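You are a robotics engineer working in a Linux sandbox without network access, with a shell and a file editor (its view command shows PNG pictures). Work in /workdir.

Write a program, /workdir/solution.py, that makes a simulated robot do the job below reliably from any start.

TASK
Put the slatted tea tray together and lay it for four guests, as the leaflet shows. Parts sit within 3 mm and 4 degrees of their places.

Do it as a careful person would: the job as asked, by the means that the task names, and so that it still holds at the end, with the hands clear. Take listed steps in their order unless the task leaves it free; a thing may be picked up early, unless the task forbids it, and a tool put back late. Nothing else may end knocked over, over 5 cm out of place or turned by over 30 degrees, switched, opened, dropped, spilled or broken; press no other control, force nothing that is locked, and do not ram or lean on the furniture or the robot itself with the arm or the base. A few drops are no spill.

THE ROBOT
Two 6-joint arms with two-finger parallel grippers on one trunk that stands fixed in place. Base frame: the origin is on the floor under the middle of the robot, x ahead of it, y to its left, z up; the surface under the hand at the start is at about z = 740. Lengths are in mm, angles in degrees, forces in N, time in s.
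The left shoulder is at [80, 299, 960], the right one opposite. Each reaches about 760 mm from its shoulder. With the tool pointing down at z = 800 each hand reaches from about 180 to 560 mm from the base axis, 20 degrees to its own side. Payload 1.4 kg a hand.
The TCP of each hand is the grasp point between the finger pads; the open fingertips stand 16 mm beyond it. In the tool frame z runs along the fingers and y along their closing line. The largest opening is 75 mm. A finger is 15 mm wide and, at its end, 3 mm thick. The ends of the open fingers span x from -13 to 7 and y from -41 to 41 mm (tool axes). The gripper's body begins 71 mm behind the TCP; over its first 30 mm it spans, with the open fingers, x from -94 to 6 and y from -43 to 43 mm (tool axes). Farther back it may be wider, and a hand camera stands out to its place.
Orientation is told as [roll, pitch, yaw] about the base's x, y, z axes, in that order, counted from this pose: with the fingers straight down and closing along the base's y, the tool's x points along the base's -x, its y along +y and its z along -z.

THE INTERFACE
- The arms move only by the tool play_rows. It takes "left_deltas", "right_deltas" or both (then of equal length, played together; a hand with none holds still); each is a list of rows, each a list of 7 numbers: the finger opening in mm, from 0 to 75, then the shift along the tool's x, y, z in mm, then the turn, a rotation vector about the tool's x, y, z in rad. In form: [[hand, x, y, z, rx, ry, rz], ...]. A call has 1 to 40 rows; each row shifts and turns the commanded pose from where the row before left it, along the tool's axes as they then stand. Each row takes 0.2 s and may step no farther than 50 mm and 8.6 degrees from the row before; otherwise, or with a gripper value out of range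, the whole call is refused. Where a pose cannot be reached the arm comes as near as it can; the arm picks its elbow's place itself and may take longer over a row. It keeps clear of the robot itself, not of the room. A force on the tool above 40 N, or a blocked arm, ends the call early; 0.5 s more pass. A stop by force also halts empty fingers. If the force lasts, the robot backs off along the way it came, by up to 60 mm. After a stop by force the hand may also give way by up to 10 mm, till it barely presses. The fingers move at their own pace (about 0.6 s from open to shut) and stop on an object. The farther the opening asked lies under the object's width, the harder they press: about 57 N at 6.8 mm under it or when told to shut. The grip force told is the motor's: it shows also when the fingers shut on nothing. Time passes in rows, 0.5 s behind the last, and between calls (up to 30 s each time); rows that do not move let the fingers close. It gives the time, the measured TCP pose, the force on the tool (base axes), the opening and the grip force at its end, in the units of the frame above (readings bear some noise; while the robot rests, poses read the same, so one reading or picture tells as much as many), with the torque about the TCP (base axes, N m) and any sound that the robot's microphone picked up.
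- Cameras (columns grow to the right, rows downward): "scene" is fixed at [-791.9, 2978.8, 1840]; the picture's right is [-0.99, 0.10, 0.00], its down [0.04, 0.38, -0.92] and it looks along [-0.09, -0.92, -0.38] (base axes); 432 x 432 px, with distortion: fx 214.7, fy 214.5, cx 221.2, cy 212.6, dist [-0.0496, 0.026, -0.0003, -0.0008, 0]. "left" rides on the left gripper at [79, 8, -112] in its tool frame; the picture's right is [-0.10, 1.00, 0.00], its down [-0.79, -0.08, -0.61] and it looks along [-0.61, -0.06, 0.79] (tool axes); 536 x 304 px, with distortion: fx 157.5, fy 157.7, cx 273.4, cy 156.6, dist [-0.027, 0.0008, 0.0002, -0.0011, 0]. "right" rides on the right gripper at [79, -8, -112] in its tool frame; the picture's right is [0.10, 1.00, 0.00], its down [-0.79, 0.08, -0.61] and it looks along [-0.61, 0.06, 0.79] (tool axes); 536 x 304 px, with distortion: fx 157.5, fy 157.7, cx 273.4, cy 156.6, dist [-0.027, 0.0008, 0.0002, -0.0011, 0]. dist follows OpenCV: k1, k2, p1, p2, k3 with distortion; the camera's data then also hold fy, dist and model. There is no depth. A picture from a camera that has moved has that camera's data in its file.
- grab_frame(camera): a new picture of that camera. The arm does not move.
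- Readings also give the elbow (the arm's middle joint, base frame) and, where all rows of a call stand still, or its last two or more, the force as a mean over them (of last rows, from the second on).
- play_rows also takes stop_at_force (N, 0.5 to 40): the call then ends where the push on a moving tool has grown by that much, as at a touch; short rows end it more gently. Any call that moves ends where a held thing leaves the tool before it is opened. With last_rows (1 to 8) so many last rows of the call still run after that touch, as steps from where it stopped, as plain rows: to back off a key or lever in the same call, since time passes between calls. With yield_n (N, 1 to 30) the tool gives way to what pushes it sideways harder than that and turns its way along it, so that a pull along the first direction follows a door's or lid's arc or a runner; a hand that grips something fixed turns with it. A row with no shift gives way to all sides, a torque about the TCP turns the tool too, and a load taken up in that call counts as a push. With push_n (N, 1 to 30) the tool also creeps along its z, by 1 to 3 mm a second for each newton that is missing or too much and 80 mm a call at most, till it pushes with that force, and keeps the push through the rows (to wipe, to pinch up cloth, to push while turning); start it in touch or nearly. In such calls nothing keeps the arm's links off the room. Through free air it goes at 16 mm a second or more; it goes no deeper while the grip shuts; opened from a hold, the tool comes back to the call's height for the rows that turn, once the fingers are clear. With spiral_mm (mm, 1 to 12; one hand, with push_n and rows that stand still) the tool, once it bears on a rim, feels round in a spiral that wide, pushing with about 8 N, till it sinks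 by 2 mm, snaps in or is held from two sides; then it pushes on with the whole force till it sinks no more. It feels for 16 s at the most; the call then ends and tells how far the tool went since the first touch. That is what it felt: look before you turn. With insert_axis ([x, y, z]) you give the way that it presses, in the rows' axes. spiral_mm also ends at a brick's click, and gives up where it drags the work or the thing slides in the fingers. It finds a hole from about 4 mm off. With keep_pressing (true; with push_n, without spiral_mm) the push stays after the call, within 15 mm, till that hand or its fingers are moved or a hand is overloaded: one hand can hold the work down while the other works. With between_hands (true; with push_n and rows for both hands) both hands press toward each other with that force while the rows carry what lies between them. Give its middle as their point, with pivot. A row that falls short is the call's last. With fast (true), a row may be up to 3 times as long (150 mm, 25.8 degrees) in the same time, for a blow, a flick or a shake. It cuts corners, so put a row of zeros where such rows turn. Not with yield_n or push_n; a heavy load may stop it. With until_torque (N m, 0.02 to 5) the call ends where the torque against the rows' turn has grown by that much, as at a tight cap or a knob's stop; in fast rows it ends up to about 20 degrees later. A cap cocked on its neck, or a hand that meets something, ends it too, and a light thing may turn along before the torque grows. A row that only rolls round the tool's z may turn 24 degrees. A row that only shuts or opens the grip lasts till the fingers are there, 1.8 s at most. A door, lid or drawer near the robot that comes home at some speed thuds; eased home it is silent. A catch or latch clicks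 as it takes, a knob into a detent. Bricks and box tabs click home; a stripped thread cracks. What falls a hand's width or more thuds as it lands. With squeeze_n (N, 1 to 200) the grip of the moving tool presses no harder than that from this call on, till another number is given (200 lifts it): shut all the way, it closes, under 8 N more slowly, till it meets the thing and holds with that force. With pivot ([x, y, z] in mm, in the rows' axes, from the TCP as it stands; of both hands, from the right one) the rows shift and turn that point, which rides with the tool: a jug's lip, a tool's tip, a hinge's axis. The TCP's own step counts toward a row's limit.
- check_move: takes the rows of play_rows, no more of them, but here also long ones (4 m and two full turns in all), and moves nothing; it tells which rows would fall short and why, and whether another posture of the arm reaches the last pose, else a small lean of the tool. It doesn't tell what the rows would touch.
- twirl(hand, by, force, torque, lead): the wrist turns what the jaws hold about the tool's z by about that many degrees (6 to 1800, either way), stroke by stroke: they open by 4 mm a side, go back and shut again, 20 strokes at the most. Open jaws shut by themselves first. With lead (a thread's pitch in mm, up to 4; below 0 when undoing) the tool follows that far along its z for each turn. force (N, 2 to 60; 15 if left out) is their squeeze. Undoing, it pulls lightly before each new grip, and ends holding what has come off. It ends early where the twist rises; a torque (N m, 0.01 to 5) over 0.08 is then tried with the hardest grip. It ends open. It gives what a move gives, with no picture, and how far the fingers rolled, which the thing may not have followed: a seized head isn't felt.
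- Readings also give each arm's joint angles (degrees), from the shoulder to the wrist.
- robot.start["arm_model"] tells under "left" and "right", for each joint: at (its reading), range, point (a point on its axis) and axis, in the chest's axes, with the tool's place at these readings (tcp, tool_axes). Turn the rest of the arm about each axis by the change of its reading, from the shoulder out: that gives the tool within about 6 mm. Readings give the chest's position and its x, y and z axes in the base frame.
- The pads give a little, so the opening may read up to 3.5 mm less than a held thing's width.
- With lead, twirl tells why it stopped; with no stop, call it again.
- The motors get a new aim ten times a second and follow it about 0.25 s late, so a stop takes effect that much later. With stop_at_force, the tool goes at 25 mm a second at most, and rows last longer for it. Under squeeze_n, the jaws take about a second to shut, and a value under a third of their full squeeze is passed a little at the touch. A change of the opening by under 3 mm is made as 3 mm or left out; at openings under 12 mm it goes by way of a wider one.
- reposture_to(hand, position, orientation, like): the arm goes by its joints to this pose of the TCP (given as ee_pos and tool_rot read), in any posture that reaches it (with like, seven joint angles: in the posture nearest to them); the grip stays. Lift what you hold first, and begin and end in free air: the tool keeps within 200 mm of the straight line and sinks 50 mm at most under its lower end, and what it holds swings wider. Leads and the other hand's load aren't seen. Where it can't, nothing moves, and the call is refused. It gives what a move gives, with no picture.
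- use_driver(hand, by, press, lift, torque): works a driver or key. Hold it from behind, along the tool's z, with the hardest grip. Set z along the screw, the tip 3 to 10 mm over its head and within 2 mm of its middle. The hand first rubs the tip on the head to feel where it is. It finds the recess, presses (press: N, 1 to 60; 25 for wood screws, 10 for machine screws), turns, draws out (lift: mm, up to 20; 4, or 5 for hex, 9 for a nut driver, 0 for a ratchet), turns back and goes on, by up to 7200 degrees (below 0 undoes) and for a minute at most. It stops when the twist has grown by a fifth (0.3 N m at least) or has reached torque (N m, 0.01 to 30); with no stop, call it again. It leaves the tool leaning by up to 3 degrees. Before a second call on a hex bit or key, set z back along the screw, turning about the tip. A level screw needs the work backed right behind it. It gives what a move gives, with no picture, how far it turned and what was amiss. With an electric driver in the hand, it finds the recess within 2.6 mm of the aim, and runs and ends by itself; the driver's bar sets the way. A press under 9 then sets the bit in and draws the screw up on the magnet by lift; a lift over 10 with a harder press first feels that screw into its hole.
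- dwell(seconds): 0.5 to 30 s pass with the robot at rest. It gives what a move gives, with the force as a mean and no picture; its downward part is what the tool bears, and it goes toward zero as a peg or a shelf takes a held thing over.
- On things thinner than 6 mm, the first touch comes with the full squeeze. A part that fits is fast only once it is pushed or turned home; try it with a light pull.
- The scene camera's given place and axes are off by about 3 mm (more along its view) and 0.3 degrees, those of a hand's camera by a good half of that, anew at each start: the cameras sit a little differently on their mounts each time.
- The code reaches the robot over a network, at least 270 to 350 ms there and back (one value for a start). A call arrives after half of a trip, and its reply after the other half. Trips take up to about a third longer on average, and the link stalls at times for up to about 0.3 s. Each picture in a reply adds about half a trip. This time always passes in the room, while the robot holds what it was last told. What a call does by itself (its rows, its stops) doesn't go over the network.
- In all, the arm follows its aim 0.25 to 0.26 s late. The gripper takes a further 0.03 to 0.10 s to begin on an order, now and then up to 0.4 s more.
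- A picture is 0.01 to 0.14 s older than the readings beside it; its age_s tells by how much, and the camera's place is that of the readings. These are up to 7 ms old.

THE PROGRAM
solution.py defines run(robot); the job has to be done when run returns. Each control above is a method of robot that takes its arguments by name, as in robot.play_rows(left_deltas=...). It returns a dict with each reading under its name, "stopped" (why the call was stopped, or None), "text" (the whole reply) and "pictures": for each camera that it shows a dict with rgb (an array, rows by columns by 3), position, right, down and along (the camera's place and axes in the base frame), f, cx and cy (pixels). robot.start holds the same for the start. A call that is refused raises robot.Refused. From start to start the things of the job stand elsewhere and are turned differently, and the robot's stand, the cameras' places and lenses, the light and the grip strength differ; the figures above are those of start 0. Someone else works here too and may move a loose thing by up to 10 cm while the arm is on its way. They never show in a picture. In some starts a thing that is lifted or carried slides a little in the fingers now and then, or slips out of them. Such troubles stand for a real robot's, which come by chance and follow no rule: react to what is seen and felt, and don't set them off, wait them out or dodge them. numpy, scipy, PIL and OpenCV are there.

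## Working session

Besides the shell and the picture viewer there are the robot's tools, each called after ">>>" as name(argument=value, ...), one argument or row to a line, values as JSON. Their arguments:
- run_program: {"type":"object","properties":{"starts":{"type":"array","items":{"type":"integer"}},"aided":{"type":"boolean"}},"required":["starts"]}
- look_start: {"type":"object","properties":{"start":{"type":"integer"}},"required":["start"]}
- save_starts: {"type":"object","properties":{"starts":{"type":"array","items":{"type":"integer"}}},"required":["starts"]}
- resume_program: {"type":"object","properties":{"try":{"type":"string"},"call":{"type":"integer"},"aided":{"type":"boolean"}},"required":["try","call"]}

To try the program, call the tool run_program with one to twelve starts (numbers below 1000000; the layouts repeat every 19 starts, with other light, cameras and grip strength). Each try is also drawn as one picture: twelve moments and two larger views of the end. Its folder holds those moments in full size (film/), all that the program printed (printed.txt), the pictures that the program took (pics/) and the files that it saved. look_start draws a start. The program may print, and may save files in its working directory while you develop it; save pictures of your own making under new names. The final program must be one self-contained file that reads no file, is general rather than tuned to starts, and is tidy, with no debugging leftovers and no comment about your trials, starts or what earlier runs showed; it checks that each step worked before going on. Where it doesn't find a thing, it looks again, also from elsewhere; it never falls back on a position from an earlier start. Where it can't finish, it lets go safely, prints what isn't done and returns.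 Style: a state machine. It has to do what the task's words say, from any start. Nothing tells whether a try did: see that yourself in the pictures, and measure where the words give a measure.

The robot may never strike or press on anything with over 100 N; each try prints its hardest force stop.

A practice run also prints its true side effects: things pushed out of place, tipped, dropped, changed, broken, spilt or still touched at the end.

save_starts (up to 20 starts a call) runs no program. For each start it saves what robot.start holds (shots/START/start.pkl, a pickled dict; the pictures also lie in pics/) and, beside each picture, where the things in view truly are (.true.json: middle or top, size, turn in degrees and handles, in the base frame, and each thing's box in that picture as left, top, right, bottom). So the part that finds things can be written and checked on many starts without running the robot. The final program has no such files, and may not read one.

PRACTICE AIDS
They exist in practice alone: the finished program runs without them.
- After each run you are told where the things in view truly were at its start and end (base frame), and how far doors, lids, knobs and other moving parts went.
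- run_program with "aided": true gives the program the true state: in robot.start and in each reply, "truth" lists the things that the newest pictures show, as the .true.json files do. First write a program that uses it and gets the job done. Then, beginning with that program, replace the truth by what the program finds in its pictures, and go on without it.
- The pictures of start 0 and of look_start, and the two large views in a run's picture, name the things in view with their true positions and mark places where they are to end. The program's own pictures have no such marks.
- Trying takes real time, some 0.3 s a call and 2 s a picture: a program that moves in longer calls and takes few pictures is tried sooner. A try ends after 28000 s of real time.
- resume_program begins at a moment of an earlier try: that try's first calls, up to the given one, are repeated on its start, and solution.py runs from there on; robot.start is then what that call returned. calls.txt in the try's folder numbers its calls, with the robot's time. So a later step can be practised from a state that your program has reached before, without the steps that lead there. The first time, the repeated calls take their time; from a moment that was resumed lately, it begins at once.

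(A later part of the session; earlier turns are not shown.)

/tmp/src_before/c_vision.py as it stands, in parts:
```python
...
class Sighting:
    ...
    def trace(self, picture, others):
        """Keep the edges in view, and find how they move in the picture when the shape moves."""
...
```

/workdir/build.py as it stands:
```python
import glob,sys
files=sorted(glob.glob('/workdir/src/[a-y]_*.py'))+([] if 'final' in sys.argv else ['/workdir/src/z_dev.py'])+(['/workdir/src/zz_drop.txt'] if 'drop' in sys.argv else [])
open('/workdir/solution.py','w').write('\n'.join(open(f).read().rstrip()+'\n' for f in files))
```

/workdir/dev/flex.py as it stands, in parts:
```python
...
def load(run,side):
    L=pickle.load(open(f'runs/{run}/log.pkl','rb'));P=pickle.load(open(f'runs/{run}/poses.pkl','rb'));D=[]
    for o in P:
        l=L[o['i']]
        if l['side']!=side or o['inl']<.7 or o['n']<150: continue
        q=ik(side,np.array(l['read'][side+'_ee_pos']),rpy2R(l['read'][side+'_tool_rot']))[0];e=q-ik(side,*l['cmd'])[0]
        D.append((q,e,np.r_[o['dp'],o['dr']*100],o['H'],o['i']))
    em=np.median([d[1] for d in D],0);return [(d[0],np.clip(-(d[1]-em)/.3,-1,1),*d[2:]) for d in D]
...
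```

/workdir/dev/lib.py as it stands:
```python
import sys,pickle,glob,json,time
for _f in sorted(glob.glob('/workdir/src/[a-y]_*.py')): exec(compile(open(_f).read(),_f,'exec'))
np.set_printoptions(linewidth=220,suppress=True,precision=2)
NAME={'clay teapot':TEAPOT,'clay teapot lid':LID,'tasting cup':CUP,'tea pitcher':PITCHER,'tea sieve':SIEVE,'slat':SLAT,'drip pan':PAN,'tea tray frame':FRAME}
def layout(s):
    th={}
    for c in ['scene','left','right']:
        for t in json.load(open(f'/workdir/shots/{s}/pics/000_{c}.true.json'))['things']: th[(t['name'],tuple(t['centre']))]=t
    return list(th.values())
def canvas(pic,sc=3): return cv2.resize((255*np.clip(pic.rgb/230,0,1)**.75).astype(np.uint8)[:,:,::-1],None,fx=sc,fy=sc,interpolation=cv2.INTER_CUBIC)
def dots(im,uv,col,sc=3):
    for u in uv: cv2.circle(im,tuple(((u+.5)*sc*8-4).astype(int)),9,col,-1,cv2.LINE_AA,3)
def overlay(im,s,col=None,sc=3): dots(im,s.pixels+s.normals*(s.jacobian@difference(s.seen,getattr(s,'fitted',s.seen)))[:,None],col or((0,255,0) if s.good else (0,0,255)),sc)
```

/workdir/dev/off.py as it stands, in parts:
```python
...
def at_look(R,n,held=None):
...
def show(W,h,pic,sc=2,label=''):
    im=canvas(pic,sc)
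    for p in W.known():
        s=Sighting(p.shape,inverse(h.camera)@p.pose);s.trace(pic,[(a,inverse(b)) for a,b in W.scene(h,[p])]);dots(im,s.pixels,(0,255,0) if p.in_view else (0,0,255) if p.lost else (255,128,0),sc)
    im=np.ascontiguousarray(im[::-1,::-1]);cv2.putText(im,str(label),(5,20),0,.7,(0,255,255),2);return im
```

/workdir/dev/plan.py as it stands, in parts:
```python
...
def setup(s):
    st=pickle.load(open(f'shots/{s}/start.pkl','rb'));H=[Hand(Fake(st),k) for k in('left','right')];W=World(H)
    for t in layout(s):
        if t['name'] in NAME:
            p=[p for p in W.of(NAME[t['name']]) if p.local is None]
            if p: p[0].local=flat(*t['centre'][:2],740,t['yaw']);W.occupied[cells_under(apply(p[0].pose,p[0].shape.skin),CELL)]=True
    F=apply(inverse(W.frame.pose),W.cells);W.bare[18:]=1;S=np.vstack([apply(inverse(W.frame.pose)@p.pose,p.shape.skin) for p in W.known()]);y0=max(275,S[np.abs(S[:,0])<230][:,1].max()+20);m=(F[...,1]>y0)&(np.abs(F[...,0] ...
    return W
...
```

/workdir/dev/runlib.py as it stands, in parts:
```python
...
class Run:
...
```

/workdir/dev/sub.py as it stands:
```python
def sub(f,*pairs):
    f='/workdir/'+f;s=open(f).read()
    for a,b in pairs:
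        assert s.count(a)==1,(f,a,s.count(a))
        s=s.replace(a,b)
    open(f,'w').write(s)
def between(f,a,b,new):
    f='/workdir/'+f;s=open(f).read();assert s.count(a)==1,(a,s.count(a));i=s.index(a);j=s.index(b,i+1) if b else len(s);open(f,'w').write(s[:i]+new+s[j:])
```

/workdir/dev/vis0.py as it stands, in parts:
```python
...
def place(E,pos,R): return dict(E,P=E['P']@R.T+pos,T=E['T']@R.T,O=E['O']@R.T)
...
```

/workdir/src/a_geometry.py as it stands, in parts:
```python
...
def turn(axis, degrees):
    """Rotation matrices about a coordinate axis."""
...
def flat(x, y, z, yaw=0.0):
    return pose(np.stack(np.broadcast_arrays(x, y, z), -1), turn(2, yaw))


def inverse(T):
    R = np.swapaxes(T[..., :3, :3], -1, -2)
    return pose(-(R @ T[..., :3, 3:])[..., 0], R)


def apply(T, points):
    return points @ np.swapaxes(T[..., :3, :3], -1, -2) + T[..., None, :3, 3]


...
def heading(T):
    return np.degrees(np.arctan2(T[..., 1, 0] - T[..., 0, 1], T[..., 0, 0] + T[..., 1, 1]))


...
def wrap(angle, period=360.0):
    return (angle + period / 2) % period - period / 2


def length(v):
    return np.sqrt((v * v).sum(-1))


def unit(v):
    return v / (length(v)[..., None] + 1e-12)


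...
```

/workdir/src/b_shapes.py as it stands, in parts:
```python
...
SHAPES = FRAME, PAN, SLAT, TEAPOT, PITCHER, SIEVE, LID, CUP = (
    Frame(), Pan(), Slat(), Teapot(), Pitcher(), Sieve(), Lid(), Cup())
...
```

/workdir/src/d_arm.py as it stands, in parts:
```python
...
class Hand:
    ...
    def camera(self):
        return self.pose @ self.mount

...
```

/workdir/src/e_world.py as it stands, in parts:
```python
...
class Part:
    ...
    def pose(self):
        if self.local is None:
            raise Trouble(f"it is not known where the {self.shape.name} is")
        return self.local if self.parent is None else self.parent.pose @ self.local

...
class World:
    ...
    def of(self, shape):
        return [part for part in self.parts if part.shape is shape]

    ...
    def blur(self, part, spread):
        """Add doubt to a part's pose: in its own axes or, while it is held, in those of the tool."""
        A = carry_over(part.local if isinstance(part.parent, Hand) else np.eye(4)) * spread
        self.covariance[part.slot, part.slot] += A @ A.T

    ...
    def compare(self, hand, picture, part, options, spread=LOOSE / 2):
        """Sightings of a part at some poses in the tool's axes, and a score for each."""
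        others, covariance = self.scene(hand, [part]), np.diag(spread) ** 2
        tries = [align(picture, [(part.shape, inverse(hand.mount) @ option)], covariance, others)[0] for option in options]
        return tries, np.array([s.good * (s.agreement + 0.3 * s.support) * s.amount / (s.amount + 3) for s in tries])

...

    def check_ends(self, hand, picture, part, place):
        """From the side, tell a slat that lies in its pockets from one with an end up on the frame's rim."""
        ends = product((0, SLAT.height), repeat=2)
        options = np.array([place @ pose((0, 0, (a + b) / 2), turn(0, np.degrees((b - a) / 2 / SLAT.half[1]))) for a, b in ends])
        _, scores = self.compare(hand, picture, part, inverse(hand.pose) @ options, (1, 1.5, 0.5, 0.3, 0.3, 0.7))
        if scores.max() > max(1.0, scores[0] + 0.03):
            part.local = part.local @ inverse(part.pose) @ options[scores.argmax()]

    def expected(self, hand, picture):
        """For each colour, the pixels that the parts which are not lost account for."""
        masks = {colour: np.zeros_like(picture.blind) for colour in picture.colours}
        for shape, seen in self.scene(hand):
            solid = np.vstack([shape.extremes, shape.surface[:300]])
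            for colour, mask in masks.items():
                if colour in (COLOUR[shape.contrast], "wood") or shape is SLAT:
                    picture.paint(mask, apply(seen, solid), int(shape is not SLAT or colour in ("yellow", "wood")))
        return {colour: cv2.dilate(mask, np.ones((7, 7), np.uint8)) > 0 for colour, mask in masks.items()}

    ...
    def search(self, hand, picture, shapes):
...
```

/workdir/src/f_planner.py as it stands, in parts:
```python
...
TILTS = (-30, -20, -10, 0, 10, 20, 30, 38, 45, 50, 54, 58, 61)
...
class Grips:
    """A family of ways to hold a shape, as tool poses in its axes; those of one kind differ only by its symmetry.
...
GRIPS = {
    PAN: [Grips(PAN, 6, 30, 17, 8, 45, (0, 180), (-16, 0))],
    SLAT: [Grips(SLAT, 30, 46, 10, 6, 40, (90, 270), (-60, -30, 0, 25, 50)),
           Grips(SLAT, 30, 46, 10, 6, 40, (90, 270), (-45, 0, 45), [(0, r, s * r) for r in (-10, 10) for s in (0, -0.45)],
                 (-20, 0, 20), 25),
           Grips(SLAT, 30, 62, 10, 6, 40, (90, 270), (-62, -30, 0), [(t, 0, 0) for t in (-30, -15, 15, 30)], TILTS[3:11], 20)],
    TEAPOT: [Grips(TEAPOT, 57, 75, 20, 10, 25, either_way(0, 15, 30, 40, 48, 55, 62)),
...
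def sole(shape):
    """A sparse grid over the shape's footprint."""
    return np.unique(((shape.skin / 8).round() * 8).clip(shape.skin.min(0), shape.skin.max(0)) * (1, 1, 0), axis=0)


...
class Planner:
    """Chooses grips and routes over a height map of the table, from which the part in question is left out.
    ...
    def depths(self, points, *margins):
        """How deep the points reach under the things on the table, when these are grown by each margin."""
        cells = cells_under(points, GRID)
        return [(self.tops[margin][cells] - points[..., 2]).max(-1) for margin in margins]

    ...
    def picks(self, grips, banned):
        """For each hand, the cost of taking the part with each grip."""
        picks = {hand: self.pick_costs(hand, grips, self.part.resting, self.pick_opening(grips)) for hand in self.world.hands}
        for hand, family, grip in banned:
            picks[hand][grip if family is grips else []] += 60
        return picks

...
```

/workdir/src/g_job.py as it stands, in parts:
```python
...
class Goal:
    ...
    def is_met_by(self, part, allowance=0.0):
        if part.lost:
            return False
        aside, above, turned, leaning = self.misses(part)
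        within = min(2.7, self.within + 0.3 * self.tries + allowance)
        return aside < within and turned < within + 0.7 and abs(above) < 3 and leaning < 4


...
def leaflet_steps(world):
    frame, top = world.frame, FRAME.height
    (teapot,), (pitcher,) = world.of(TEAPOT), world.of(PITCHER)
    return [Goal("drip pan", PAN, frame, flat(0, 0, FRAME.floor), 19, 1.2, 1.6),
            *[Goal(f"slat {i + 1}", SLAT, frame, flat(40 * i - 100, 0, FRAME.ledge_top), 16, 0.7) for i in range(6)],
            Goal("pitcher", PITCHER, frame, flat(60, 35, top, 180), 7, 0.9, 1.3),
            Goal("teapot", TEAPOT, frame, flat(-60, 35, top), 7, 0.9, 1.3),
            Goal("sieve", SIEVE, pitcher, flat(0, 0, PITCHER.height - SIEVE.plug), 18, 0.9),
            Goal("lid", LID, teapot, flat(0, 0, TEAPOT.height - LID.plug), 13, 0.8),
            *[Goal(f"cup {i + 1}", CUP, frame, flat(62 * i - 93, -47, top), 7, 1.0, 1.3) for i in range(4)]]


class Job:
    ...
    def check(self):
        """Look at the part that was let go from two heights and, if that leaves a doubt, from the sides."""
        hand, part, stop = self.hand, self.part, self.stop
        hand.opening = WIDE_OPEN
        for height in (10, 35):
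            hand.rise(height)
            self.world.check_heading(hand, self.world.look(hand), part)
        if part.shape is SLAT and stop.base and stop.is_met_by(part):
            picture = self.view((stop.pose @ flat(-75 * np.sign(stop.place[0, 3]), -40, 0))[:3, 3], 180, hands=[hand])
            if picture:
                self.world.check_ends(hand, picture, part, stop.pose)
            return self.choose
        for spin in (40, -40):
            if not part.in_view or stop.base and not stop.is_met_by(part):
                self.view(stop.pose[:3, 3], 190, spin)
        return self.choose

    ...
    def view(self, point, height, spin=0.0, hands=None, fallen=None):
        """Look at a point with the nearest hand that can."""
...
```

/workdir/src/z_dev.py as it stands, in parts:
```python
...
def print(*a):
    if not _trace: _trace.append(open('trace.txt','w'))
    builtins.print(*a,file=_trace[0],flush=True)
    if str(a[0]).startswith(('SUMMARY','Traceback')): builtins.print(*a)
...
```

```bash
cd /workdir; cat dev/plan.py; sed -n 218,300p src/f_planner.py; awk '/^ *[0-9]+s/{t=$1+0} t>=425 && t<=595' runs/030_start161/trace.txt | grep -A4 "check" | cut -c1-170
```

```text
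# plan all layouts offline from the truth
from lib import *
class Fake:
    def __init__(s,st): s.start=st
def setup(s):
    st=pickle.load(open(f'shots/{s}/start.pkl','rb'));H=[Hand(Fake(st),k) for k in('left','right')];W=World(H)
    for t in layout(s):
        if t['name'] in NAME:
            p=[p for p in W.of(NAME[t['name']]) if p.local is None]
            if p: p[0].local=flat(*t['centre'][:2],740,t['yaw']);W.occupied[cells_under(apply(p[0].pose,p[0].shape.skin),CELL)]=True
    F=apply(inverse(W.frame.pose),W.cells);W.bare[18:]=1;S=np.vstack([apply(inverse(W.frame.pose)@p.pose,p.shape.skin) for p in W.known()]);y0=max(275,S[np.abs(S[:,0])<230][:,1].max()+20);m=(F[...,1]>y0)&(np.abs(F[...,0])<210);W.bare[m]=0;W.white[m]=1
    return W
if __name__=='__main__':
  for s in [int(a) for a in sys.argv[1:]] or range(19):
    W=setup(s);goals=leaflet_steps(W);taken=[];out=[];t0=time.time()
    for g in goals:
        parts=[p for p in W.of(g.shape) if p not in taken and not p.lost]
        if not parts or g.base.lost: out.append(g.name+':?');continue
        txt=g.name.replace(' ','')[:6]+':'
        for hop in range(3):
            tg=g.pose;plans={p:Planner(W,p).plan(tg) for p in parts};p=min(plans,key=lambda p:plans[p][0]);c,h,gr,k,spot=plans[p];spot=None if spot is tg else spot
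            if c==np.inf: txt+=f'NONE{p.pose[:2,3]}';break
            G=gr.held[k];A=gr.approach[k];f=GRIPS[g.shape].index(gr);txt+=f"{h.side[0]}{'/abc'[f] if f else ''}{np.sign(-G[:3,0][2])*(180-lean(G)):.0f}"+(f"({c:.0f})" if c>15 else '')
            try:
                h.follow=None;h.opening=gr.opening;h.q=Planner(W).route(h,raised(p.pose@A,gr.entry+40))[-1];h.q=h.joints_for(raised(p.pose@A,35))[0];h.opening=gr.width
                p.parent,p.local=h,inverse(G);P=Planner(W,p);T=g.pose if spot is None else spot;S=P.turn_for(h,T,gr.release);way=P.route(h,raised(T@S@G,g.entry+18));h.q=way[-1];top=h.pose_at(way)[:,2,3].max()-740
                if top>200: txt+=f'^{top:.0f}'
            except Trouble as e: txt+='ROUTE'+('c' if p.parent else 'r');T=g.pose if spot is None else spot;S=np.eye(4)
            p.parent,p.local=None,T@S
            if spot is None: break
            txt+='>';parts=[p]
        p.parent,p.local=g.base,g.place;taken.append(p);out.extend([txt] if '(' in txt or 'N' in txt or 'R' in txt else [])
    print(s,f'{time.time()-t0:.0f}s',*out)
        places = {hand: self.place_costs(hand, main, target) + main.cost + 60 * (lean(main.held) < 149) for hand in hands}
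        onward = min((costs + main.cost).min() for costs in places.values())
        for grips in families:
            if grips.least_cost + STAGING_COST * (grips is not main) > best.cost:
                continue
            picks = self.picks(grips, banned)
            for hand in hands if grips is main and direct else ():
                costs = picks[hand] + places[hand]
                best = cheapest(best, Plan(costs.min(), hand, grips, costs.argmin(), target))
            for hand in hands:
                if picks[hand].min() + STAGING_COST + onward < best.cost:
                    best = cheapest(best, self.staging(hand, grips, picks[hand], places))
        return best

    def free_spots(self):
        """Poses at which the part would stand on bare table, well clear of the others."""
        shape, world = self.part.shape, self.world
        x, y, z = world.cells[::3, ::3][world.work_area()[::3, ::3]].T
        spots = flat(x[:, None], y[:, None], z[:, None], np.arange(0, shape.period or 1, 30)).reshape(-1, 4, 4)
        footprint = apply(spots, sole(shape)[::1 + len(sole(shape)) // 100])
        return spots[(self.depths(footprint, 20)[0] < 1) & world.work_area()[cells_under(footprint, CELL)].all(-1)]

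    def staging(self, hand, grips, picks, places):
        """The best plan that leaves the part on the table, from where some hand can take it on to the target."""
        main, spots, best = GRIPS[self.part.shape][0], self.free_spots(), Plan()
        if not len(spots):
            return best
        rough, onward = np.full((2, len(spots)), np.inf)
        for k in np.argsort(picks)[:6]:
            tools = spots[:, None] @ grips.held[grips.kind == grips.kind[k]][::1 if self.part.shape.period else 3]
            rough = np.minimum(rough, picks[k] + self.reach_costs(hand, tools).min(1))
        for other, costs in places.items():
            costs = costs + main.cost
            for k in np.argsort(costs + 0.01 * np.cos(np.arange(len(costs))))[:6]:
                onward = np.minimum(onward, costs[k] + self.reach_costs(other, spots @ main.held[k]))
        haul = 0.03 * length(spots[:, :2, 3] - self.part.pose[:2, 3])
        rough += onward + haul + STAGING_COST
        for tried, i in enumerate(np.argsort(rough)[:200]):
            if rough[i] >= best.cost or tried > 30 and best.cost < np.inf:
                break
            there = picks + self.place_costs(hand, grips, spots[i])
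            rest = min((self.pick_costs(other, main, spots[i], main.opening) + costs).min() for other, costs in places.items())
            best = cheapest(best, Plan(there.min() + rest + haul[i] + STAGING_COST, hand, grips, there.argmin(), spots[i]))
        return best

    def spot_for(self, hand, opening):
        """A pose on the table for the held part: upright, or so nearly that it tips upright; else lying as it is, but
        where it can be taken better; else as nearly upright as it can be."""
        shape, held, best = self.part.shape, inverse(self.part.local), (np.inf, None)
        spots, fingers = self.free_spots(), apply(held, hand.gripper.cloud(opening))
        if not shape.period == 360:
            spots = (spots[:, None] @ symmetries(shape)[::1 if shape.period else 3]).reshape(-1, 4, 4)
        lefts = np.unique(np.maximum(0, 180 - lean(held) - np.array([61, 53, 45, 35])))
        attitudes, lying = [nudge(np.r_[0, 0, 0, unit(np.cross(held[:3, 2], -UP)) * left]) for left in lefts], pose(R=self.part.pose[:3, :3])
        for attitude in attitudes + [lying]:
            penalty = 100 if attitude is lying else 2 * lean(attitude) + 300 * (lean(attitude) > TIPS_BACK + 3)
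            penalty += 600 * max(0, abs((attitude @ held)[2, 1]) - 0.45)
            if penalty > best[0] or not len(spots):
                continue
            x, y, _ = attitude[:3, :3] @ shape.middle
            lowest = min(apply(attitude, shape.extremes)[:, 2].min(), apply(attitude, fingers)[:, 2].min() - 2)
            poses = spots @ flat(-x, -y, -lowest) @ attitude
            costs = self.costs(hand, poses @ held, opening) + penalty + 0.03 * length(poses[:, :2, 3] - self.part.pose[:2, 3])
            if attitude is lying:
                costs[costs < np.inf] += self.righting_costs(poses[costs < np.inf], lying)
            best = min(best, (costs.min(), poses[costs.argmin()]), key=lambda option: option[0])
        return best[1]

    def righting_costs(self, poses, attitude):
        """The cost of taking a part that lies at each of some poses so that it can be stood up."""
        costs = np.full(len(poses), np.inf)
        for grips, hand in product(PINCHES[self.part.shape], self.world.hands):
            tools = attitude @ grips.held
            own = grips.cost + 80 * np.abs(tools[:, 2, 1]) + np.where((grips.left < TIPS_BACK) & (lean(tools) > 125), 0, np.inf)
            for k in np.argsort(own)[:min(5, (own < np.inf).sum())]:
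                costs = np.minimum(costs, own[k] + self.costs(hand, poses @ grips.held[k], grips.opening))
        return costs

    def turn_for(self, hand, target, opening):
        """The turn of the held part, among those that look alike, with which it is best set down; None if there is none."""
        turns = symmetries(self.part.shape)
        tools = target @ turns @ inverse(self.part.local)
        costs = self.costs(hand, tools, opening) + 0.02 * np.abs(hand.joints_for(tools)[0][:, 5])
   440s check width 32.0
    283 l see  8F P1.00   est [-0.  -0.8 -0.2] yaw 0.3 lean 0.3 TRUE [ 0. -1.  0.] yaw 0.0 tilt 0 M[412.4 288.7 782.3] L0 T[419.0, 291.0, 782.0] -90.0 0
    285 l see 11F P1.00   est [-0.1 -0.8  0. ] yaw 0.3 lean 0.2 TRUE [ 0. -1.  0.] yaw 0.0 tilt 0 M[412.4 288.8 782.4] L0 T[419.0, 291.0, 782.0] -90.0 0
    287 l see 10F P0.98   est [-0.2 -0.7 -0.1] yaw 0.3 lean 0.5 TRUE [ 0. -1.  0.] yaw 0.0 tilt 0 M[412.4 288.9 782.4] L0 T[419.0, 291.0, 782.0] -90.0 0
   446s reach slat 5 left fam 0 at [413.2 288.7 782.4] lean 4 tilt 4 to ('slat 5', array([413.2, 288.7]))
--
   480s check width 32.0
    311 l see 10F P1.00   est [ 0.3 -0.6  1.1] yaw -0.1 lean 0.2 TRUE [1. 0. 0.] yaw 0.0 tilt 0 M[412.5 288.5 783.5] L0 T[420.0, 290.0, 782.0] -90.0 0
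    313 l see 11F P1.00   est [ 0.3 -0.6  0.9] yaw -0.1 lean 0.1 TRUE [1. 0. 0.] yaw 0.0 tilt 0 M[412.5 288.6 783.3] L0 T[420.0, 290.0, 782.0] -90.0 0
    315 l see 10F P0.98   est [ 0.2 -0.5  0.6] yaw -0.1 lean 0.7 TRUE [1. 0. 0.] yaw 0.0 tilt 0 M[412.6 288.6 783. ] L1 T[420.0, 290.0, 782.0] -90.0 0
   486s reach slat 5 left fam 0 at [413.  288.9 782.4] lean 4 tilt 4 to ('slat 5', array([413. , 288.9]))
--
   547s check width 31.8
    360 l see  9F P1.00   est [-0.1 -0.7  0. ] yaw 0.2 lean 0.2 TRUE [ 0. -1.  0.] yaw 0.0 tilt 0 M[412.5 288.8 782.5] L0 T[419.0, 291.0, 782.0] -90.0 0
    362 l see 10F P1.00   est [-0.1 -0.6  0. ] yaw 0.2 lean 0.1 TRUE [ 0. -1.  0.] yaw 0.0 tilt 0 M[412.6 288.9 782.5] L0 T[419.0, 291.0, 782.0] -90.0 0
    364 l see 10F P0.98   est [-0.2 -0.6 -0. ] yaw 0.2 lean 0.6 TRUE [ 0. -1.  0.] yaw 0.0 tilt 0 M[412.6 289.  782.5] L1 T[419.0, 291.0, 782.0] -90.0 0
   554s reach slat 5 left fam 0 at [413.2 288.8 782.5] lean 4 tilt 4 to ('slat 5', array([413.2, 288.8]))
--
   585s check width 31.8
    385 l see  8F P1.00   est [-0.5 -1.1  1.1] yaw 0.0 lean 0.1 TRUE [ 0. -1.  0.] yaw 0.0 tilt 0 M[412.  289.4 783.6] L0 T[419.0, 291.0, 782.0] -90.0 0
    387 l see 11F P1.00   est [-0.5 -0.9  1. ] yaw 0.1 lean 0.0 TRUE [ 0. -1.  0.] yaw 0.0 tilt 0 M[412.1 289.5 783.5] L0 T[419.0, 291.0, 782.0] -90.0 0
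    389 l see 10F P0.98   est [-0.7 -0.8  0.6] yaw 0.1 lean 0.7 TRUE [ 0. -1.  0.] yaw 0.0 tilt 0 M[412.2 289.6 783.1] L1 T[419.0, 291.0, 782.0] -90.0 0
   595s reach slat 6 right fam 2 at [644.2  55.9 739.6] lean 1 tilt 45 to ('table', array([515., 105.]))
```

```bash
cd /workdir/dev; cat > t8.py <<'E'
from off import *
import re
def opts(T):
    return [T@pose((0,0,(a+b)/2),turn(0,np.degrees((b-a)/158))) for a,b in product((0,12),repeat=2)]
ims=[]
for d in sorted(glob.glob('/workdir/runs/030*')):
    R=Run(d.split('/')[-1]);goal=state=None;k=0;row=[]
    for l in open(d+'/trace.txt'):
        m=re.match(r' *(\d+)s (\w+) (.*)',l)
        if m:
            state=m[2];k=0
            if state=='reach': goal=m[3].split(' left')[0].split(' right')[0]
            continue
        m=re.search(r'(\d+) [lr] see.*TRUE \[([^]]*)\]',l)
        if m and state=='check' and goal.startswith('slat'):
            k+=1
            if k!=3: continue
            n=int(m[1]);W,h,pic=at_look(R,n);place=W.frame.pose@flat(40*int(goal[-1])-140,0,36);p=min([s for s in W.of(SLAT) if s.local is not None],key=lambda s:length(s.pose[:3,3]-place[:3,3]))
            t,sc=W.compare(h,pic,p,inverse(h.pose)@np.array(opts(place)),(1,1.5,0.5,0.3,0.3,0.7))
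            row.append(f"{n}[{m[2].split()[2]}]:"+','.join('%d'%(100*x) for x in sc)+'*'*int(sc.argmax()>0)+'(%.2f/%.2f)'%(t[0].agreement,t[0].support)*int(sc.argmax()>0))
            if n in(287,) and '161' in d: cv2.imwrite('../v/a.png',show(W,h,pic,3,n))
    print(d[-3:],*row)
E
python3 t8.py
```

```text
113 119[0.]:121,112,115,112 177[0.]:121,121,116,116 218[0.]:119,90,76,70 290[0.]:118,116,90,70 370[0.]:121,120,115,120
116 89[0.]:121,97,119,0 124[0.]:120,110,114,111 156[0.]:121,121,116,121 185[0.]:119,119,104,69 271[0.]:118,113,88,67 360[0.]:120,114,114,115
117 216[6.]:103,123,101,123*(0.85/0.79) 244[0.]:121,107,0,0 305[0.]:121,112,0,0 375[0.]:120,115,0,118 432[0.]:124,90,124,0*(1.00/1.00) 473[6.]:116,117,108,112*(0.96/0.89) 504[0.]:124,81,114,0 530[0.]:121,88,121,91
138 172[0.]:121,98,121,0 239[0.]:120,111,113,111 280[0.]:121,121,103,115 330[0.]:123,119,114,92 359[0.]:121,121,92,74 420[0.]:120,120,110,120
157 87[0.]:121,98,121,0*(1.00/1.00) 127[0.]:120,111,106,111 179[0.]:121,121,103,107 211[0.]:123,119,104,70 261[0.]:122,121,91,78 345[0.]:120,120,98,109
159 96[0.]:120,104,113,0 140[0.]:120,111,114,111 179[0.]:121,121,116,121 219[0.]:123,113,123,72 282[0.]:122,118,118,101 487[0.]:120,114,114,0
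161 88[0.]:120,104,115,0 129[0.]:120,120,114,120 180[0.]:121,121,108,116 221[0.]:119,119,99,72 287[0.]:118,121,95,88*(0.98/0.94) 315[0.]:118,121,97,89*(0.98/0.94) 364[0.]:117,121,109,112*(0.98/0.92) 389[0.]:117,117,92,79
163 102[0.]:122,100,123,0*(1.00/1.00) 169[0.]:122,99,122,91*(1.00/1.00) 235[0.]:121,110,116,110 272[0.]:121,94,95,68 352[0.]:124,112,118,72 402[0.]:122,122,122,0*(1.00/1.00)
165 110[0.]:122,100,119,0 151[0.]:122,99,119,80 189[0.]:122,111,115,111 215[0.]:122,96,90,61 244[0.]:123,112,97,72 304[0.]:122,122,115,91
167 91[0.]:121,100,122,0*(1.00/1.00) 161[0.]:120,112,114,0 190[0.]:121,120,111,120 250[0.]:121,114,118,72 308[0.]:121,121,121,121 391[0.]:120,120,120,120
169 82[0.]:121,99,122,0*(1.00/1.00) 114[0.]:120,111,115,0 155[0.]:121,121,103,115 178[0.]:123,110,107,94 226[0.]:119,118,94,75 341[0.]:120,114,110,115
171 94[0.]:121,98,121,0*(1.00/1.00) 135[0.]:120,112,113,111 174[0.]:121,121,103,111 203[0.]:120,119,119,83 285[0.]:121,118,96,92 374[0.]:120,120,110,120
```

```bash
cd /workdir/dev; cat > t8.py <<'E'
from off import *
import re
def opts(T):
    return np.array([T@pose((0,0,(a+b)/2),turn(0,np.degrees((b-a)/158))) for a,b in product((0,12),repeat=2)])
def test(R,n,x,tz):
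    W,h,pic=at_look(R,n);place=W.frame.pose@flat(x,0,36);p=min([s for s in W.of(SLAT) if s.local is not None],key=lambda s:length(s.pose[:3,3]-place[:3,3]))
    off=inverse(place)@p.pose;ends=lambda T:apply(inverse(place)@T,np.array([[0,-79,0],[0,79,0.]]))[:,2]
    t,sc=W.compare(h,pic,p,inverse(h.pose)@opts(place@flat(*off[:2,3],0,heading(off))),(0.4,1,4,3,0.5,0.3))
    f=lambda e:'%d/%d'%tuple(np.round(e))
    return f"{n}[{tz}]{f(ends(p.pose))}|{f(ends(h.camera@t[0].fitted))}|{f(ends(h.camera@t[sc.argmax()].fitted))}"
for d in sorted(glob.glob('/workdir/runs/030*')):
    R=Run(d.split('/')[-1]);goal=state=None;k=0;row=[]
    for l in open(d+'/trace.txt'):
        m=re.match(r' *(\d+)s (\w+) (.*)',l)
        if m:
            state=m[2];k=0
            if state=='reach': goal=m[3].split(' left')[0].split(' right')[0]
            continue
        m=re.search(r'(\d+) [lr] see.*TRUE \[([^]]*)\]',l)
        if m and state=='check' and goal.startswith('slat'):
            k+=1
            if k==3: row.append(test(R,int(m[1]),40*int(goal[-1])-140,m[2].split()[2][0]))
    print(d[-3:],*row)
R=Run('029_start113');print(*[test(R,n,60,6) for n in(402,410,425,448,455)])
E
python3 t8.py
```

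```text
113 119[0]0/0|0/0|1/1 177[0]1/0|1/0|1/1 218[0]0/-1|0/-1|1/-1 290[0]1/0|0/-1|2/-1 370[0]2/0|1/1|1/1
116 89[0]1/1|0/1|0/1 124[0]0/0|0/1|1/0 156[0]0/0|1/1|0/1 185[0]0/-1|1/-1|2/-1 271[0]-1/0|-1/0|0/-1 360[0]2/0|1/1|2/2
117 216[6]13/1|12/1|12/1 244[0]1/2|1/2|1/2 305[0]1/1|1/1|1/1 375[0]0/1|1/1|1/1 432[0]-1/0|0/1|0/1 473[6]0/12|0/12|0/12 504[0]-1/0|0/1|0/1 530[0]0/1|0/1|0/1
138 172[0]1/0|1/0|1/0 239[0]0/1|1/1|1/0 280[0]0/0|0/0|0/0 330[0]0/0|1/0|1/0 359[0]0/0|-1/0|-1/0 420[0]1/0|1/0|0/1
157 87[0]1/0|0/0|0/0 127[0]0/1|0/1|0/0 179[0]0/0|0/0|1/0 211[0]0/-1|0/-1|0/0 261[0]0/0|-1/0|-1/1 345[0]0/0|0/0|0/1
159 96[0]2/0|2/0|2/0 140[0]1/0|1/1|1/1 179[0]1/0|1/1|1/2 219[0]0/0|0/0|0/0 282[0]1/0|0/0|0/1 487[0]-1/2|1/1|1/1
161 88[0]1/1|0/1|1/1 129[0]1/0|1/1|1/1 180[0]0/0|0/1|0/1 221[0]0/0|-1/0|-1/1 287[0]0/0|0/0|0/0 315[0]0/1|0/0|1/0 364[0]0/0|0/0|1/-1 389[0]0/1|0/0|1/0
163 102[0]2/1|2/0|2/1 169[0]0/1|0/1|0/1 235[0]0/1|0/1|0/1 272[0]0/0|0/0|0/0 352[0]0/1|0/1|1/1 402[0]0/3|2/2|3/3
165 110[0]1/1|1/1|1/1 151[0]0/0|0/0|1/1 189[0]0/0|0/0|0/1 215[0]-1/0|-1/0|-1/0 244[0]1/-1|0/-1|1/-1 304[0]1/0|0/1|0/2
167 91[0]2/0|2/0|3/1 161[0]1/0|1/1|1/2 190[0]1/0|1/1|0/1 250[0]0/0|-1/0|-1/0 308[0]1/0|5/-1|5/3 391[0]2/0|1/1|1/2
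169 82[0]1/0|0/0|0/1 114[0]0/0|0/0|1/1 155[0]1/0|1/0|1/0 178[0]0/-1|0/-1|0/-1 226[0]0/-1|0/-1|0/-1 341[0]1/0|1/1|1/1
171 94[0]1/0|1/0|1/0 135[0]0/1|1/1|0/1 174[0]0/0|0/0|1/0 203[0]0/-1|0/-1|1/-1 285[0]0/1|0/0|0/0 374[0]1/0|0/0|0/2
402[6]12/-1|12/0|12/2 410[6]12/-1|12/0|12/1 425[6]12/-1|12/0|12/1 448[6]12/-1|12/1|12/1 455[6]12/-1|12/0|12/0
```

```bash
cd /workdir; cat > /tmp/e.py <<'E'
import sys; sys.path.insert(0,'/workdir/dev')
from sub import *
between('src/e_world.py',"    def check_ends(","    def expected(","")
between('src/g_job.py',"        if part.shape is SLAT and stop.base and stop.is_met_by(part):","        for spin in (40, -40):","""        if part.shape is SLAT and stop.base:
            self.world.blur(part, (0, 0, 3, 2.5, 0, 0))
            self.view((stop.pose @ flat(-75 * np.sign(stop.place[0, 3]), -40, 0))[:3, 3], 180, hands=[hand])
""")
sub('src/g_job.py',('''"""Look at the part that was let go from two heights and, if that leaves a doubt, from the sides."""''',
'''"""Look at the part that was let go from two heights and, if that leaves a doubt, from the sides. That a slat has
        an end up on the rim shows only from the side."""'''))
E
python3 /tmp/e.py; cd dev; cat > moved.py <<'E'
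from lib import *
import sys
for d in sorted(sum((glob.glob(f'/workdir/runs/{p}*') for p in sys.argv[1:]),[])):
    try: L=pickle.load(open(d+'/log.pkl','rb'))
    except Exception: continue
    s=int(d.split('start')[-1])%19;S=[t for t in layout(s) if t['name'] in NAME];seen=set();last={}
    for l in L['looks']:
        if not l['truth']: continue
        for t in l['truth']:
            if t['name'] not in NAME or t['tilt']>1 or abs(t['centre'][2]-740-NAME[t['name']].height/2)>1.5: continue
            c=np.array(t['centre'][:2]);same=[u for u in S if u['name']==t['name']]
            if not same: continue
            u=min(same,key=lambda u:length(np.array(u['centre'][:2])-c)+2*abs(wrap(u['yaw']-t['yaw'])));g=length(np.array(u['centre'][:2])-c)
            key=(t['name'],tuple(u['centre']))
            if 15<g<115 and abs(wrap(u['yaw']-t['yaw']))<25 and key not in seen and l['state'] in('reach','grasp','confirm'):
                seen.add(key);r=lambda c:min(length(np.array(c[:2])-(80,y)) for y in(299,-299))
                print(d[-12:],t['name'][-6:],'by %d turn %d r %d->%d'%(g,wrap(t['yaw']-u['yaw']),r(u['centre']),r(c)),l['state'],end=' | ' if len(seen)%2==0 else '\n')
E
python3 moved.py 02 03 | awk '{print}' | cut -c1-200 | tail -70
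```

```text
/020_start18 teapot by 70 turn 1 r 672->691 reach
s/020_start3 slat by 73 turn 0 r 185->114 reach
s/020_start4 slat by 71 turn -1 r 367->407 grasp
s/020_start7 ng cup by 87 turn -7 r 488->486 reach
s/020_start7 ip pan by 30 turn 16 r 432->403 reach | s/020_start8 ng cup by 20 turn 4 r 404->413 reach
s/023_start1 itcher by 89 turn 1 r 501->421 reach
/023_start18 ip pan by 76 turn 0 r 468->527 reach
s/023_start3 slat by 32 turn 18 r 289->274 reach
s/023_start3 slat by 22 turn -16 r 185->163 grasp | s/023_start3  frame by 53 turn 3 r 482->501 reach
s/023_start3 ot lid by 65 turn 1 r 617->558 reach | s/023_start6 slat by 48 turn 9 r 295->253 grasp
s/023_start7 ng cup by 87 turn -7 r 488->486 reach
s/023_start7 slat by 33 turn 3 r 354->328 grasp | s/023_start9 slat by 41 turn 8 r 379->421 reach
s/024_start0 slat by 26 turn -4 r 332->329 reach
s/024_start0 slat by 36 turn 4 r 372->366 grasp | s/024_start0 itcher by 103 turn -10 r 432->433 reach
s/024_start3 ip pan by 49 turn 8 r 573->526 reach
s/024_start7 ng cup by 87 turn -7 r 488->486 reach
s/025_start1 ip pan by 28 turn 8 r 397->374 reach
/025_start11 slat by 25 turn 13 r 348->327 reach
/025_start11 ng cup by 29 turn -4 r 393->380 reach | /025_start14 teapot by 104 turn -7 r 556->465 reach
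/025_start14 ot lid by 57 turn -6 r 692->637 reach | /025_start16 slat by 82 turn 23 r 470->416 reach
/025_start16 slat by 29 turn 4 r 238->258 reach | s/025_start2 ip pan by 94 turn -1 r 402->492 reach
s/025_start3 slat by 30 turn 18 r 289->275 reach
s/025_start3 ot lid by 67 turn 8 r 617->556 reach | s/025_start3 ng cup by 63 turn -2 r 533->471 reach
s/025_start4 teapot by 72 turn -15 r 677->609 reach
s/025_start5 slat by 83 turn 4 r 436->432 reach
s/026_start0 itcher by 104 turn 20 r 432->433 reach
s/026_start0 teapot by 86 turn 4 r 562->520 reach | /026_start10 ng cup by 28 turn -20 r 465->468 reach
/026_start12 slat by 61 turn 0 r 316->361 reach
/026_start12 ng cup by 36 turn 7 r 411->377 reach | /026_start16 slat by 25 turn 2 r 238->259 reach
s/026_start5 slat by 37 turn -8 r 607->569 reach
s/026_start5 itcher by 107 turn 16 r 476->496 reach | s/026_start7 ng cup by 87 turn -7 r 488->486 reach
s/026_start7 slat by 42 turn 9 r 637->607 reach | s/026_start9 teapot by 63 turn 3 r 661->598 reach
027_start101 itcher by 109 turn 9 r 441->413 reach
027_start102 ng cup by 87 turn -7 r 488->486 reach
027_start102 slat by 82 turn 2 r 406->423 grasp | 027_start103  sieve by 84 turn 0 r 393->389 reach
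027_start105 teapot by 52 turn -1 r 604->653 grasp
027_start106 ip pan by 52 turn 0 r 403->363 reach
027_start106 slat by 85 turn 1 r 280->360 reach | 027_start109 teapot by 101 turn -8 r 556->467 reach
027_start111 slat by 64 turn 0 r 320->275 reach
027_start111 slat by 26 turn 4 r 238->259 reach | 028_start113 slat by 52 turn 1 r 382->359 grasp
028_start114 itcher by 102 turn -10 r 432->434 reach
028_start115 slat by 23 turn 7 r 281->270 reach
028_start116 slat by 43 turn 7 r 485->473 reach
028_start117 slat by 30 turn 18 r 289->275 reach
028_start117 slat by 62 turn 15 r 185->247 reach | 028_start117 ot lid by 66 turn 2 r 617->557 reach
028_start118 itcher by 87 turn 1 r 497->530 reach
028_start118 slat by 58 turn 1 r 367->404 reach | 028_start123 slat by 30 turn 0 r 411->434 reach
028_start127 ip pan by 59 turn 1 r 379->398 reach
029_start116 slat by 42 turn 7 r 485->467 reach
029_start116 ot lid by 82 turn 2 r 600->670 reach | 029_start117 slat by 29 turn 18 r 289->276 reach
029_start117 ot lid by 62 turn -1 r 617->561 reach | 029_start117 ng cup by 65 turn -2 r 533->470 reach
029_start132 slat by 73 turn 1 r 366->331 grasp
029_start136 slat by 30 turn 18 r 289->275 reach
029_start136 ot lid by 53 turn 15 r 617->563 reach | 029_start142 slat by 35 turn -20 r 622->654 reach
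029_start144 slat by 21 turn -10 r 455->451 reach
029_start155 slat by 31 turn 18 r 289->273 reach
029_start155 ot lid by 55 turn 0 r 617->562 reach | 029_start155 ng cup by 63 turn -2 r 533->472 reach
030_start113 slat by 31 turn -1 r 489->489 reach
030_start117 slat by 57 turn 18 r 289->249 reach
030_start117 ot lid by 57 turn -1 r 617->560 reach | 030_start117 ng cup by 64 turn -2 r 533->471 reach
030_start138 ip pan by 29 turn 9 r 427->408 reach
030_start159 ng cup by 87 turn -7 r 488->486 reach
030_start159 slat by 16 turn 4 r 302->301 reach | 030_start159 slat by 31 turn 10 r 637->614 reach
030_start161 slat by 55 turn 3 r 622->644 grasp
030_start171 slat by 70 turn -2 r 440->438 reach
030_start171 itcher by 101 turn -10 r 432->434 reach | 
```

```bash
cd /workdir; cat > /tmp/e.py <<'E'
import sys; sys.path.insert(0,'/workdir/dev')
from sub import *
sub('src/f_planner.py',("""[(t, 0, 0) for t in (-30, -15, 15, 30)], TILTS[3:11], 20)],""",
"""[(t, 0, 0) for t in (-30, -15, 15, 30)], TILTS[3:11], 20),
           Grips(SLAT, 30, 75, 10, 6, 40, (90, 270), (-50, -25, 0), [(t, 0, 0) for t in (-50, -42, 42, 50)], TILTS[6:12], 60)],"""))
E
python3 /tmp/e.py; python3 build.py; cat > dev/feas.py <<'E'
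from plan import *
print([len(g.held) for g in GRIPS[SLAT]])
r=lambda c:min(length(np.array(c[:2])-(80,y)) for y in(299,-299))
for s in [int(a) for a in sys.argv[1:]] or range(19):
    W=setup(s);goals=leaflet_steps(W);out=[]
    for sh in SHAPES[1:]:
        g=[g for g in goals if g.shape is sh][-1]
        for p in W.of(sh):
            if p.local is None or r(p.pose[:3,3])<560: continue
            T0=p.local;txt=''
            for d,a in product((50,85),(-60,-20,20,60)):
                sho=min(W.hands,key=lambda h:length(T0[:3,3]-h.shoulder)).shoulder
                p.local=pose(d*turn(2,a)@unit((T0[:3,3]-sho)*(1,1,0)))@T0;P=Planner(W,p)
                if P.depths(apply(p.pose,sole(sh)),10)[0]>1: txt+='.';continue
                pk=[(i,min(c.min() for c in P.picks(gr,()).values())) for i,gr in enumerate(GRIPS[sh])];ok=[i for i,c in pk if c<np.inf]
                txt+=str(ok[0]) if ok else f'X({r(p.pose[:3,3]):.0f})'
            p.local=T0;out.append(f'{sh.name}@{r(T0[:3,3]):.0f}:{txt}')
    print(s,*out,flush=True)
E
(PYTHONPATH=dev python3 dev/feas.py 0 1 2 3 4 5 6 7 8 9 > /tmp/f1.txt 2>&1 & PYTHONPATH=dev python3 dev/feas.py 10 11 12 13 14 15 16 17 18 > /tmp/f2.txt 2>&1; wait); cat /tmp/f1.txt /tmp/f2.txt
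```

```text
Traceback (most recent call last):
  File "/workdir/dev/feas.py", line 1, in <module>
    from plan import *
  File "/workdir/dev/plan.py", line 2, in <module>
    from lib import *
  File "/workdir/dev/lib.py", line 2, in <module>
    for _f in sorted(glob.glob('/workdir/src/[a-y]_*.py')): exec(compile(open(_f).read(),_f,'exec'))
                                                            ~~~~^^^^^^^^^^^^^^^^^^^^^^^^^^^^^^^^^^^^
  File "/workdir/src/a_geometry.py", line 10, in <module>
    import cv2
ModuleNotFoundError: No module named 'cv2'
Traceback (most recent call last):
  File "/workdir/dev/feas.py", line 1, in <module>
    from plan import *
  File "/workdir/dev/plan.py", line 2, in <module>
    from lib import *
  File "/workdir/dev/lib.py", line 2, in <module>
    for _f in sorted(glob.glob('/workdir/src/[a-y]_*.py')): exec(compile(open(_f).read(),_f,'exec'))
                                                            ~~~~^^^^^^^^^^^^^^^^^^^^^^^^^^^^^^^^^^^^
  File "/workdir/src/a_geometry.py", line 10, in <module>
    import cv2
ModuleNotFoundError: No module named 'cv2'
```

```bash
cd /workdir; (python3 dev/feas.py 0 1 2 3 4 5 6 7 8 9 > /tmp/f1.txt 2>&1 & python3 dev/feas.py 10 11 12 13 14 15 16 17 18 > /tmp/f2.txt 2>&1; wait); cat /tmp/f1.txt /tmp/f2.txt
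```

```text
[128, 72, 192, 112]
0 slat@670:....0... teapot@562:.000.000 cup@570:00000000
1 teapot@608:00000000 lid@577:00000000
2 teapot@673:1X(720)X(721)1X(717)X(753)X(754)X(721) lid@601:00000X(681)00 cup@576:00...00.
3 drip pan@574:.00..0.. teapot@722:X(748)X(769)X(769)X(748)X(768)X(802)X(802)X(768) lid@617:0000..00 cup@687:0X(706)X(731)X(713)..X(762)X(732) cup@599:00......
4 slat@579:122212X(659). teapot@677:12212X(757)X(758)2 lid@628:00000000 cup@583:0000000.
5 slat@607:0000002. teapot@582:00000110 cup@562:...0...0
6 slat@633:00000000 teapot@592:00000000
7 slat@638:0000000X(683) teapot@646:1111X(691)X(726)X(727)1 lid@561:00000000
8 pitcher@632:00X(679).0X(713)X(712).
9 slat@622:22..23.. teapot@661:11101221 lid@566:00000000 cup@586:0000..00 cup@585:........
[128, 72, 192, 112]
10 slat@615:0023002. teapot@605:00100111
11
12 slat@577:..0...0. teapot@577:00000111 sieve@596:000.00..
13 slat@601:2222223X(647)
14 slat@654:0000000X(700) lid@692:X(718)X(739)X(740)X(720)X(737)X(772)X(773)X(740)
15 slat@651:0000000X(697) teapot@564:01100110 lid@639:X(665)000.X(719)X(720)0
16 teapot@619:11101110 cup@581:00..00..
17 slat@657:02..2X(737).. teapot@586:01110111
18 slat@670:022202X(745)X(716) teapot@672:1X(719)X(720)1X(717)X(752)X(754)X(721) lid@568:00.000.. cup@698:X(723)X(745)X(745)X(725)X(743)X(778)X(779)X(745)
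```

```bash
cd /workdir; cat > dev/chk.py <<'E'
import re,glob,sys,numpy as np
E={}
for d in sorted(sum((glob.glob(f'/workdir/runs/{p}*') for p in sys.argv[1:]),[])):
    goal=state=None;res={}
    for l in open(d+'/trace.txt'):
        m=re.match(r' *(\d+)s (\w+) (.*)',l)
        if m:
            state=m[2]
            if state=='reach': goal=m[3].split(' left')[0].split(' right')[0]
            continue
        m=re.search(r'(\d+) [lr] see.*est \[([^]]*)\] yaw (\S+).*TRUE \[([^]]*)\] yaw (\S+)',l)
        if m and state=='check': res[goal]=[np.array(m[i].split(),float)[:2] for i in(2,4)]
    for g,(e,t) in res.items(): E.setdefault(g.split()[0],[]).append(np.r_[e,t])
    if '159' in d: print({g:(e,t) for g,(e,t) in res.items() if g in('lid','sieve','pitcher','teapot')})
for g,a in E.items():
    a=np.array(a);n=np.linalg.norm;print(g,len(a),'est rms %.2f max %.1f'%(np.sqrt((a[:,:2]**2).sum(1).mean()),n(a[:,:2],axis=1).max()),'true rms %.2f max %.1f'%(np.sqrt((a[:,2:]**2).sum(1).mean()),n(a[:,2:],axis=1).max()),'err mean',(a[:,2:]-a[:,:2]).mean(0).round(2),'sd',(a[:,2:]-a[:,:2]).std(0).round(2))
E
python3 dev/chk.py 029 030; cat dev/fin.py
```

```text
{'pitcher': (array([-0.4,  0.3]), array([-1.,  0.])), 'teapot': (array([ 0. , -0.5]), array([2., 0.])), 'sieve': (array([-0.7,  0.9]), array([-1.,  0.])), 'lid': (array([ 0.1, -1.8]), array([-1.1, -2. ]))}
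drip 24 est rms 1.12 max 1.7 true rms 1.48 max 2.2 err mean [ 0.43 -0.33] sd [0.79 0.63]
slat 136 est rms 0.80 max 1.8 true rms 1.05 max 2.2 err mean [ 0.04 -0.03] sd [0.57 0.5 ]
pitcher 23 est rms 1.01 max 1.7 true rms 1.30 max 2.2 err mean [-0.24  0.07] sd [0.69 0.48]
sieve 23 est rms 0.91 max 1.4 true rms 1.00 max 2.0 err mean [-0.05 -0.1 ] sd [0.51 0.44]
cup 88 est rms 1.21 max 6.1 true rms 1.27 max 3.0 err mean [-0.02 -0.04] sd [0.64 0.49]
teapot 19 est rms 1.03 max 1.5 true rms 1.32 max 2.2 err mean [0.89 0.46] sd [0.65 0.43]
lid 19 est rms 1.06 max 2.1 true rms 1.46 max 2.3 err mean [-1.12  0.13] sd [0.36 0.45]
# worst true errors at the end of aided runs, from the last truth of each part
import sys,os
from runlib import *
for name in sorted(os.listdir('/workdir/runs')):
    if not name.startswith(tuple(sys.argv[1:])) or not os.path.exists(f'/workdir/runs/{name}/log.pkl'): continue
    L=pickle.load(open(f'/workdir/runs/{name}/log.pkl','rb'));ts=[l['truth'] for l in L['looks'] if l['state']=='inspect' and l['truth']][-2:]
    if not ts: print(name,'no inspect');continue
    T={(t['name'],*np.round(np.array(t['centre'][:2])/15)):t for tt in ts for t in tt if t['name'] in NAME};F=[t for t in T.values() if t['name']=='tea tray frame'][0];B=inverse(flat(*F['centre'][:2],0,F['yaw']));w={}
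    G={PAN:[(0,0,760,0)],SLAT:[(x,0,782,0) for x in range(-100,101,40)],TEAPOT:[(-59,35,816,0)],PITCHER:[(60,35,821,180)],LID:[(-60,35,851,0)],SIEVE:[(60,35,853,0)],CUP:[(x,-47,804,0) for x in (-93,-31,31,93)]}
    for t in T.values():
        sh=NAME[t['name']]
        if sh is FRAME: continue
        p=apply(B,np.array([t['centre']]))[0];g=min(G[sh],key=lambda g:length(p-g[:3]));w[sh.name]=np.maximum(w.get(sh.name,0),(length(p-g[:3]),abs(wrap(t['yaw']-F['yaw']-g[3],sh.period)) if sh.period else 0,t['tilt']))
    print(name,' '.join(f"{k[-7:]} {v[0]:.1f}"+(f'/{v[1]:.0f}' if v[1] else '')+(f' TILT{v[2]}' if v[2]>1 else '')+('!!' if v[0]>2.7 or v[1]>3 else '') for k,v in w.items()))
```

```bash
cd /workdir; cat > /tmp/e.py <<'E'
import sys; sys.path.insert(0,'/workdir/dev')
from sub import *
sub('src/g_job.py',("SIEVE.plug), 18, 0.9)","SIEVE.plug), 18, 0.9, 1.6)"),("LID.plug), 13, 0.8)","LID.plug), 13, 0.8, 1.6)"))
E
python3 /tmp/e.py; python3 build.py
```

```text
(no output)
```

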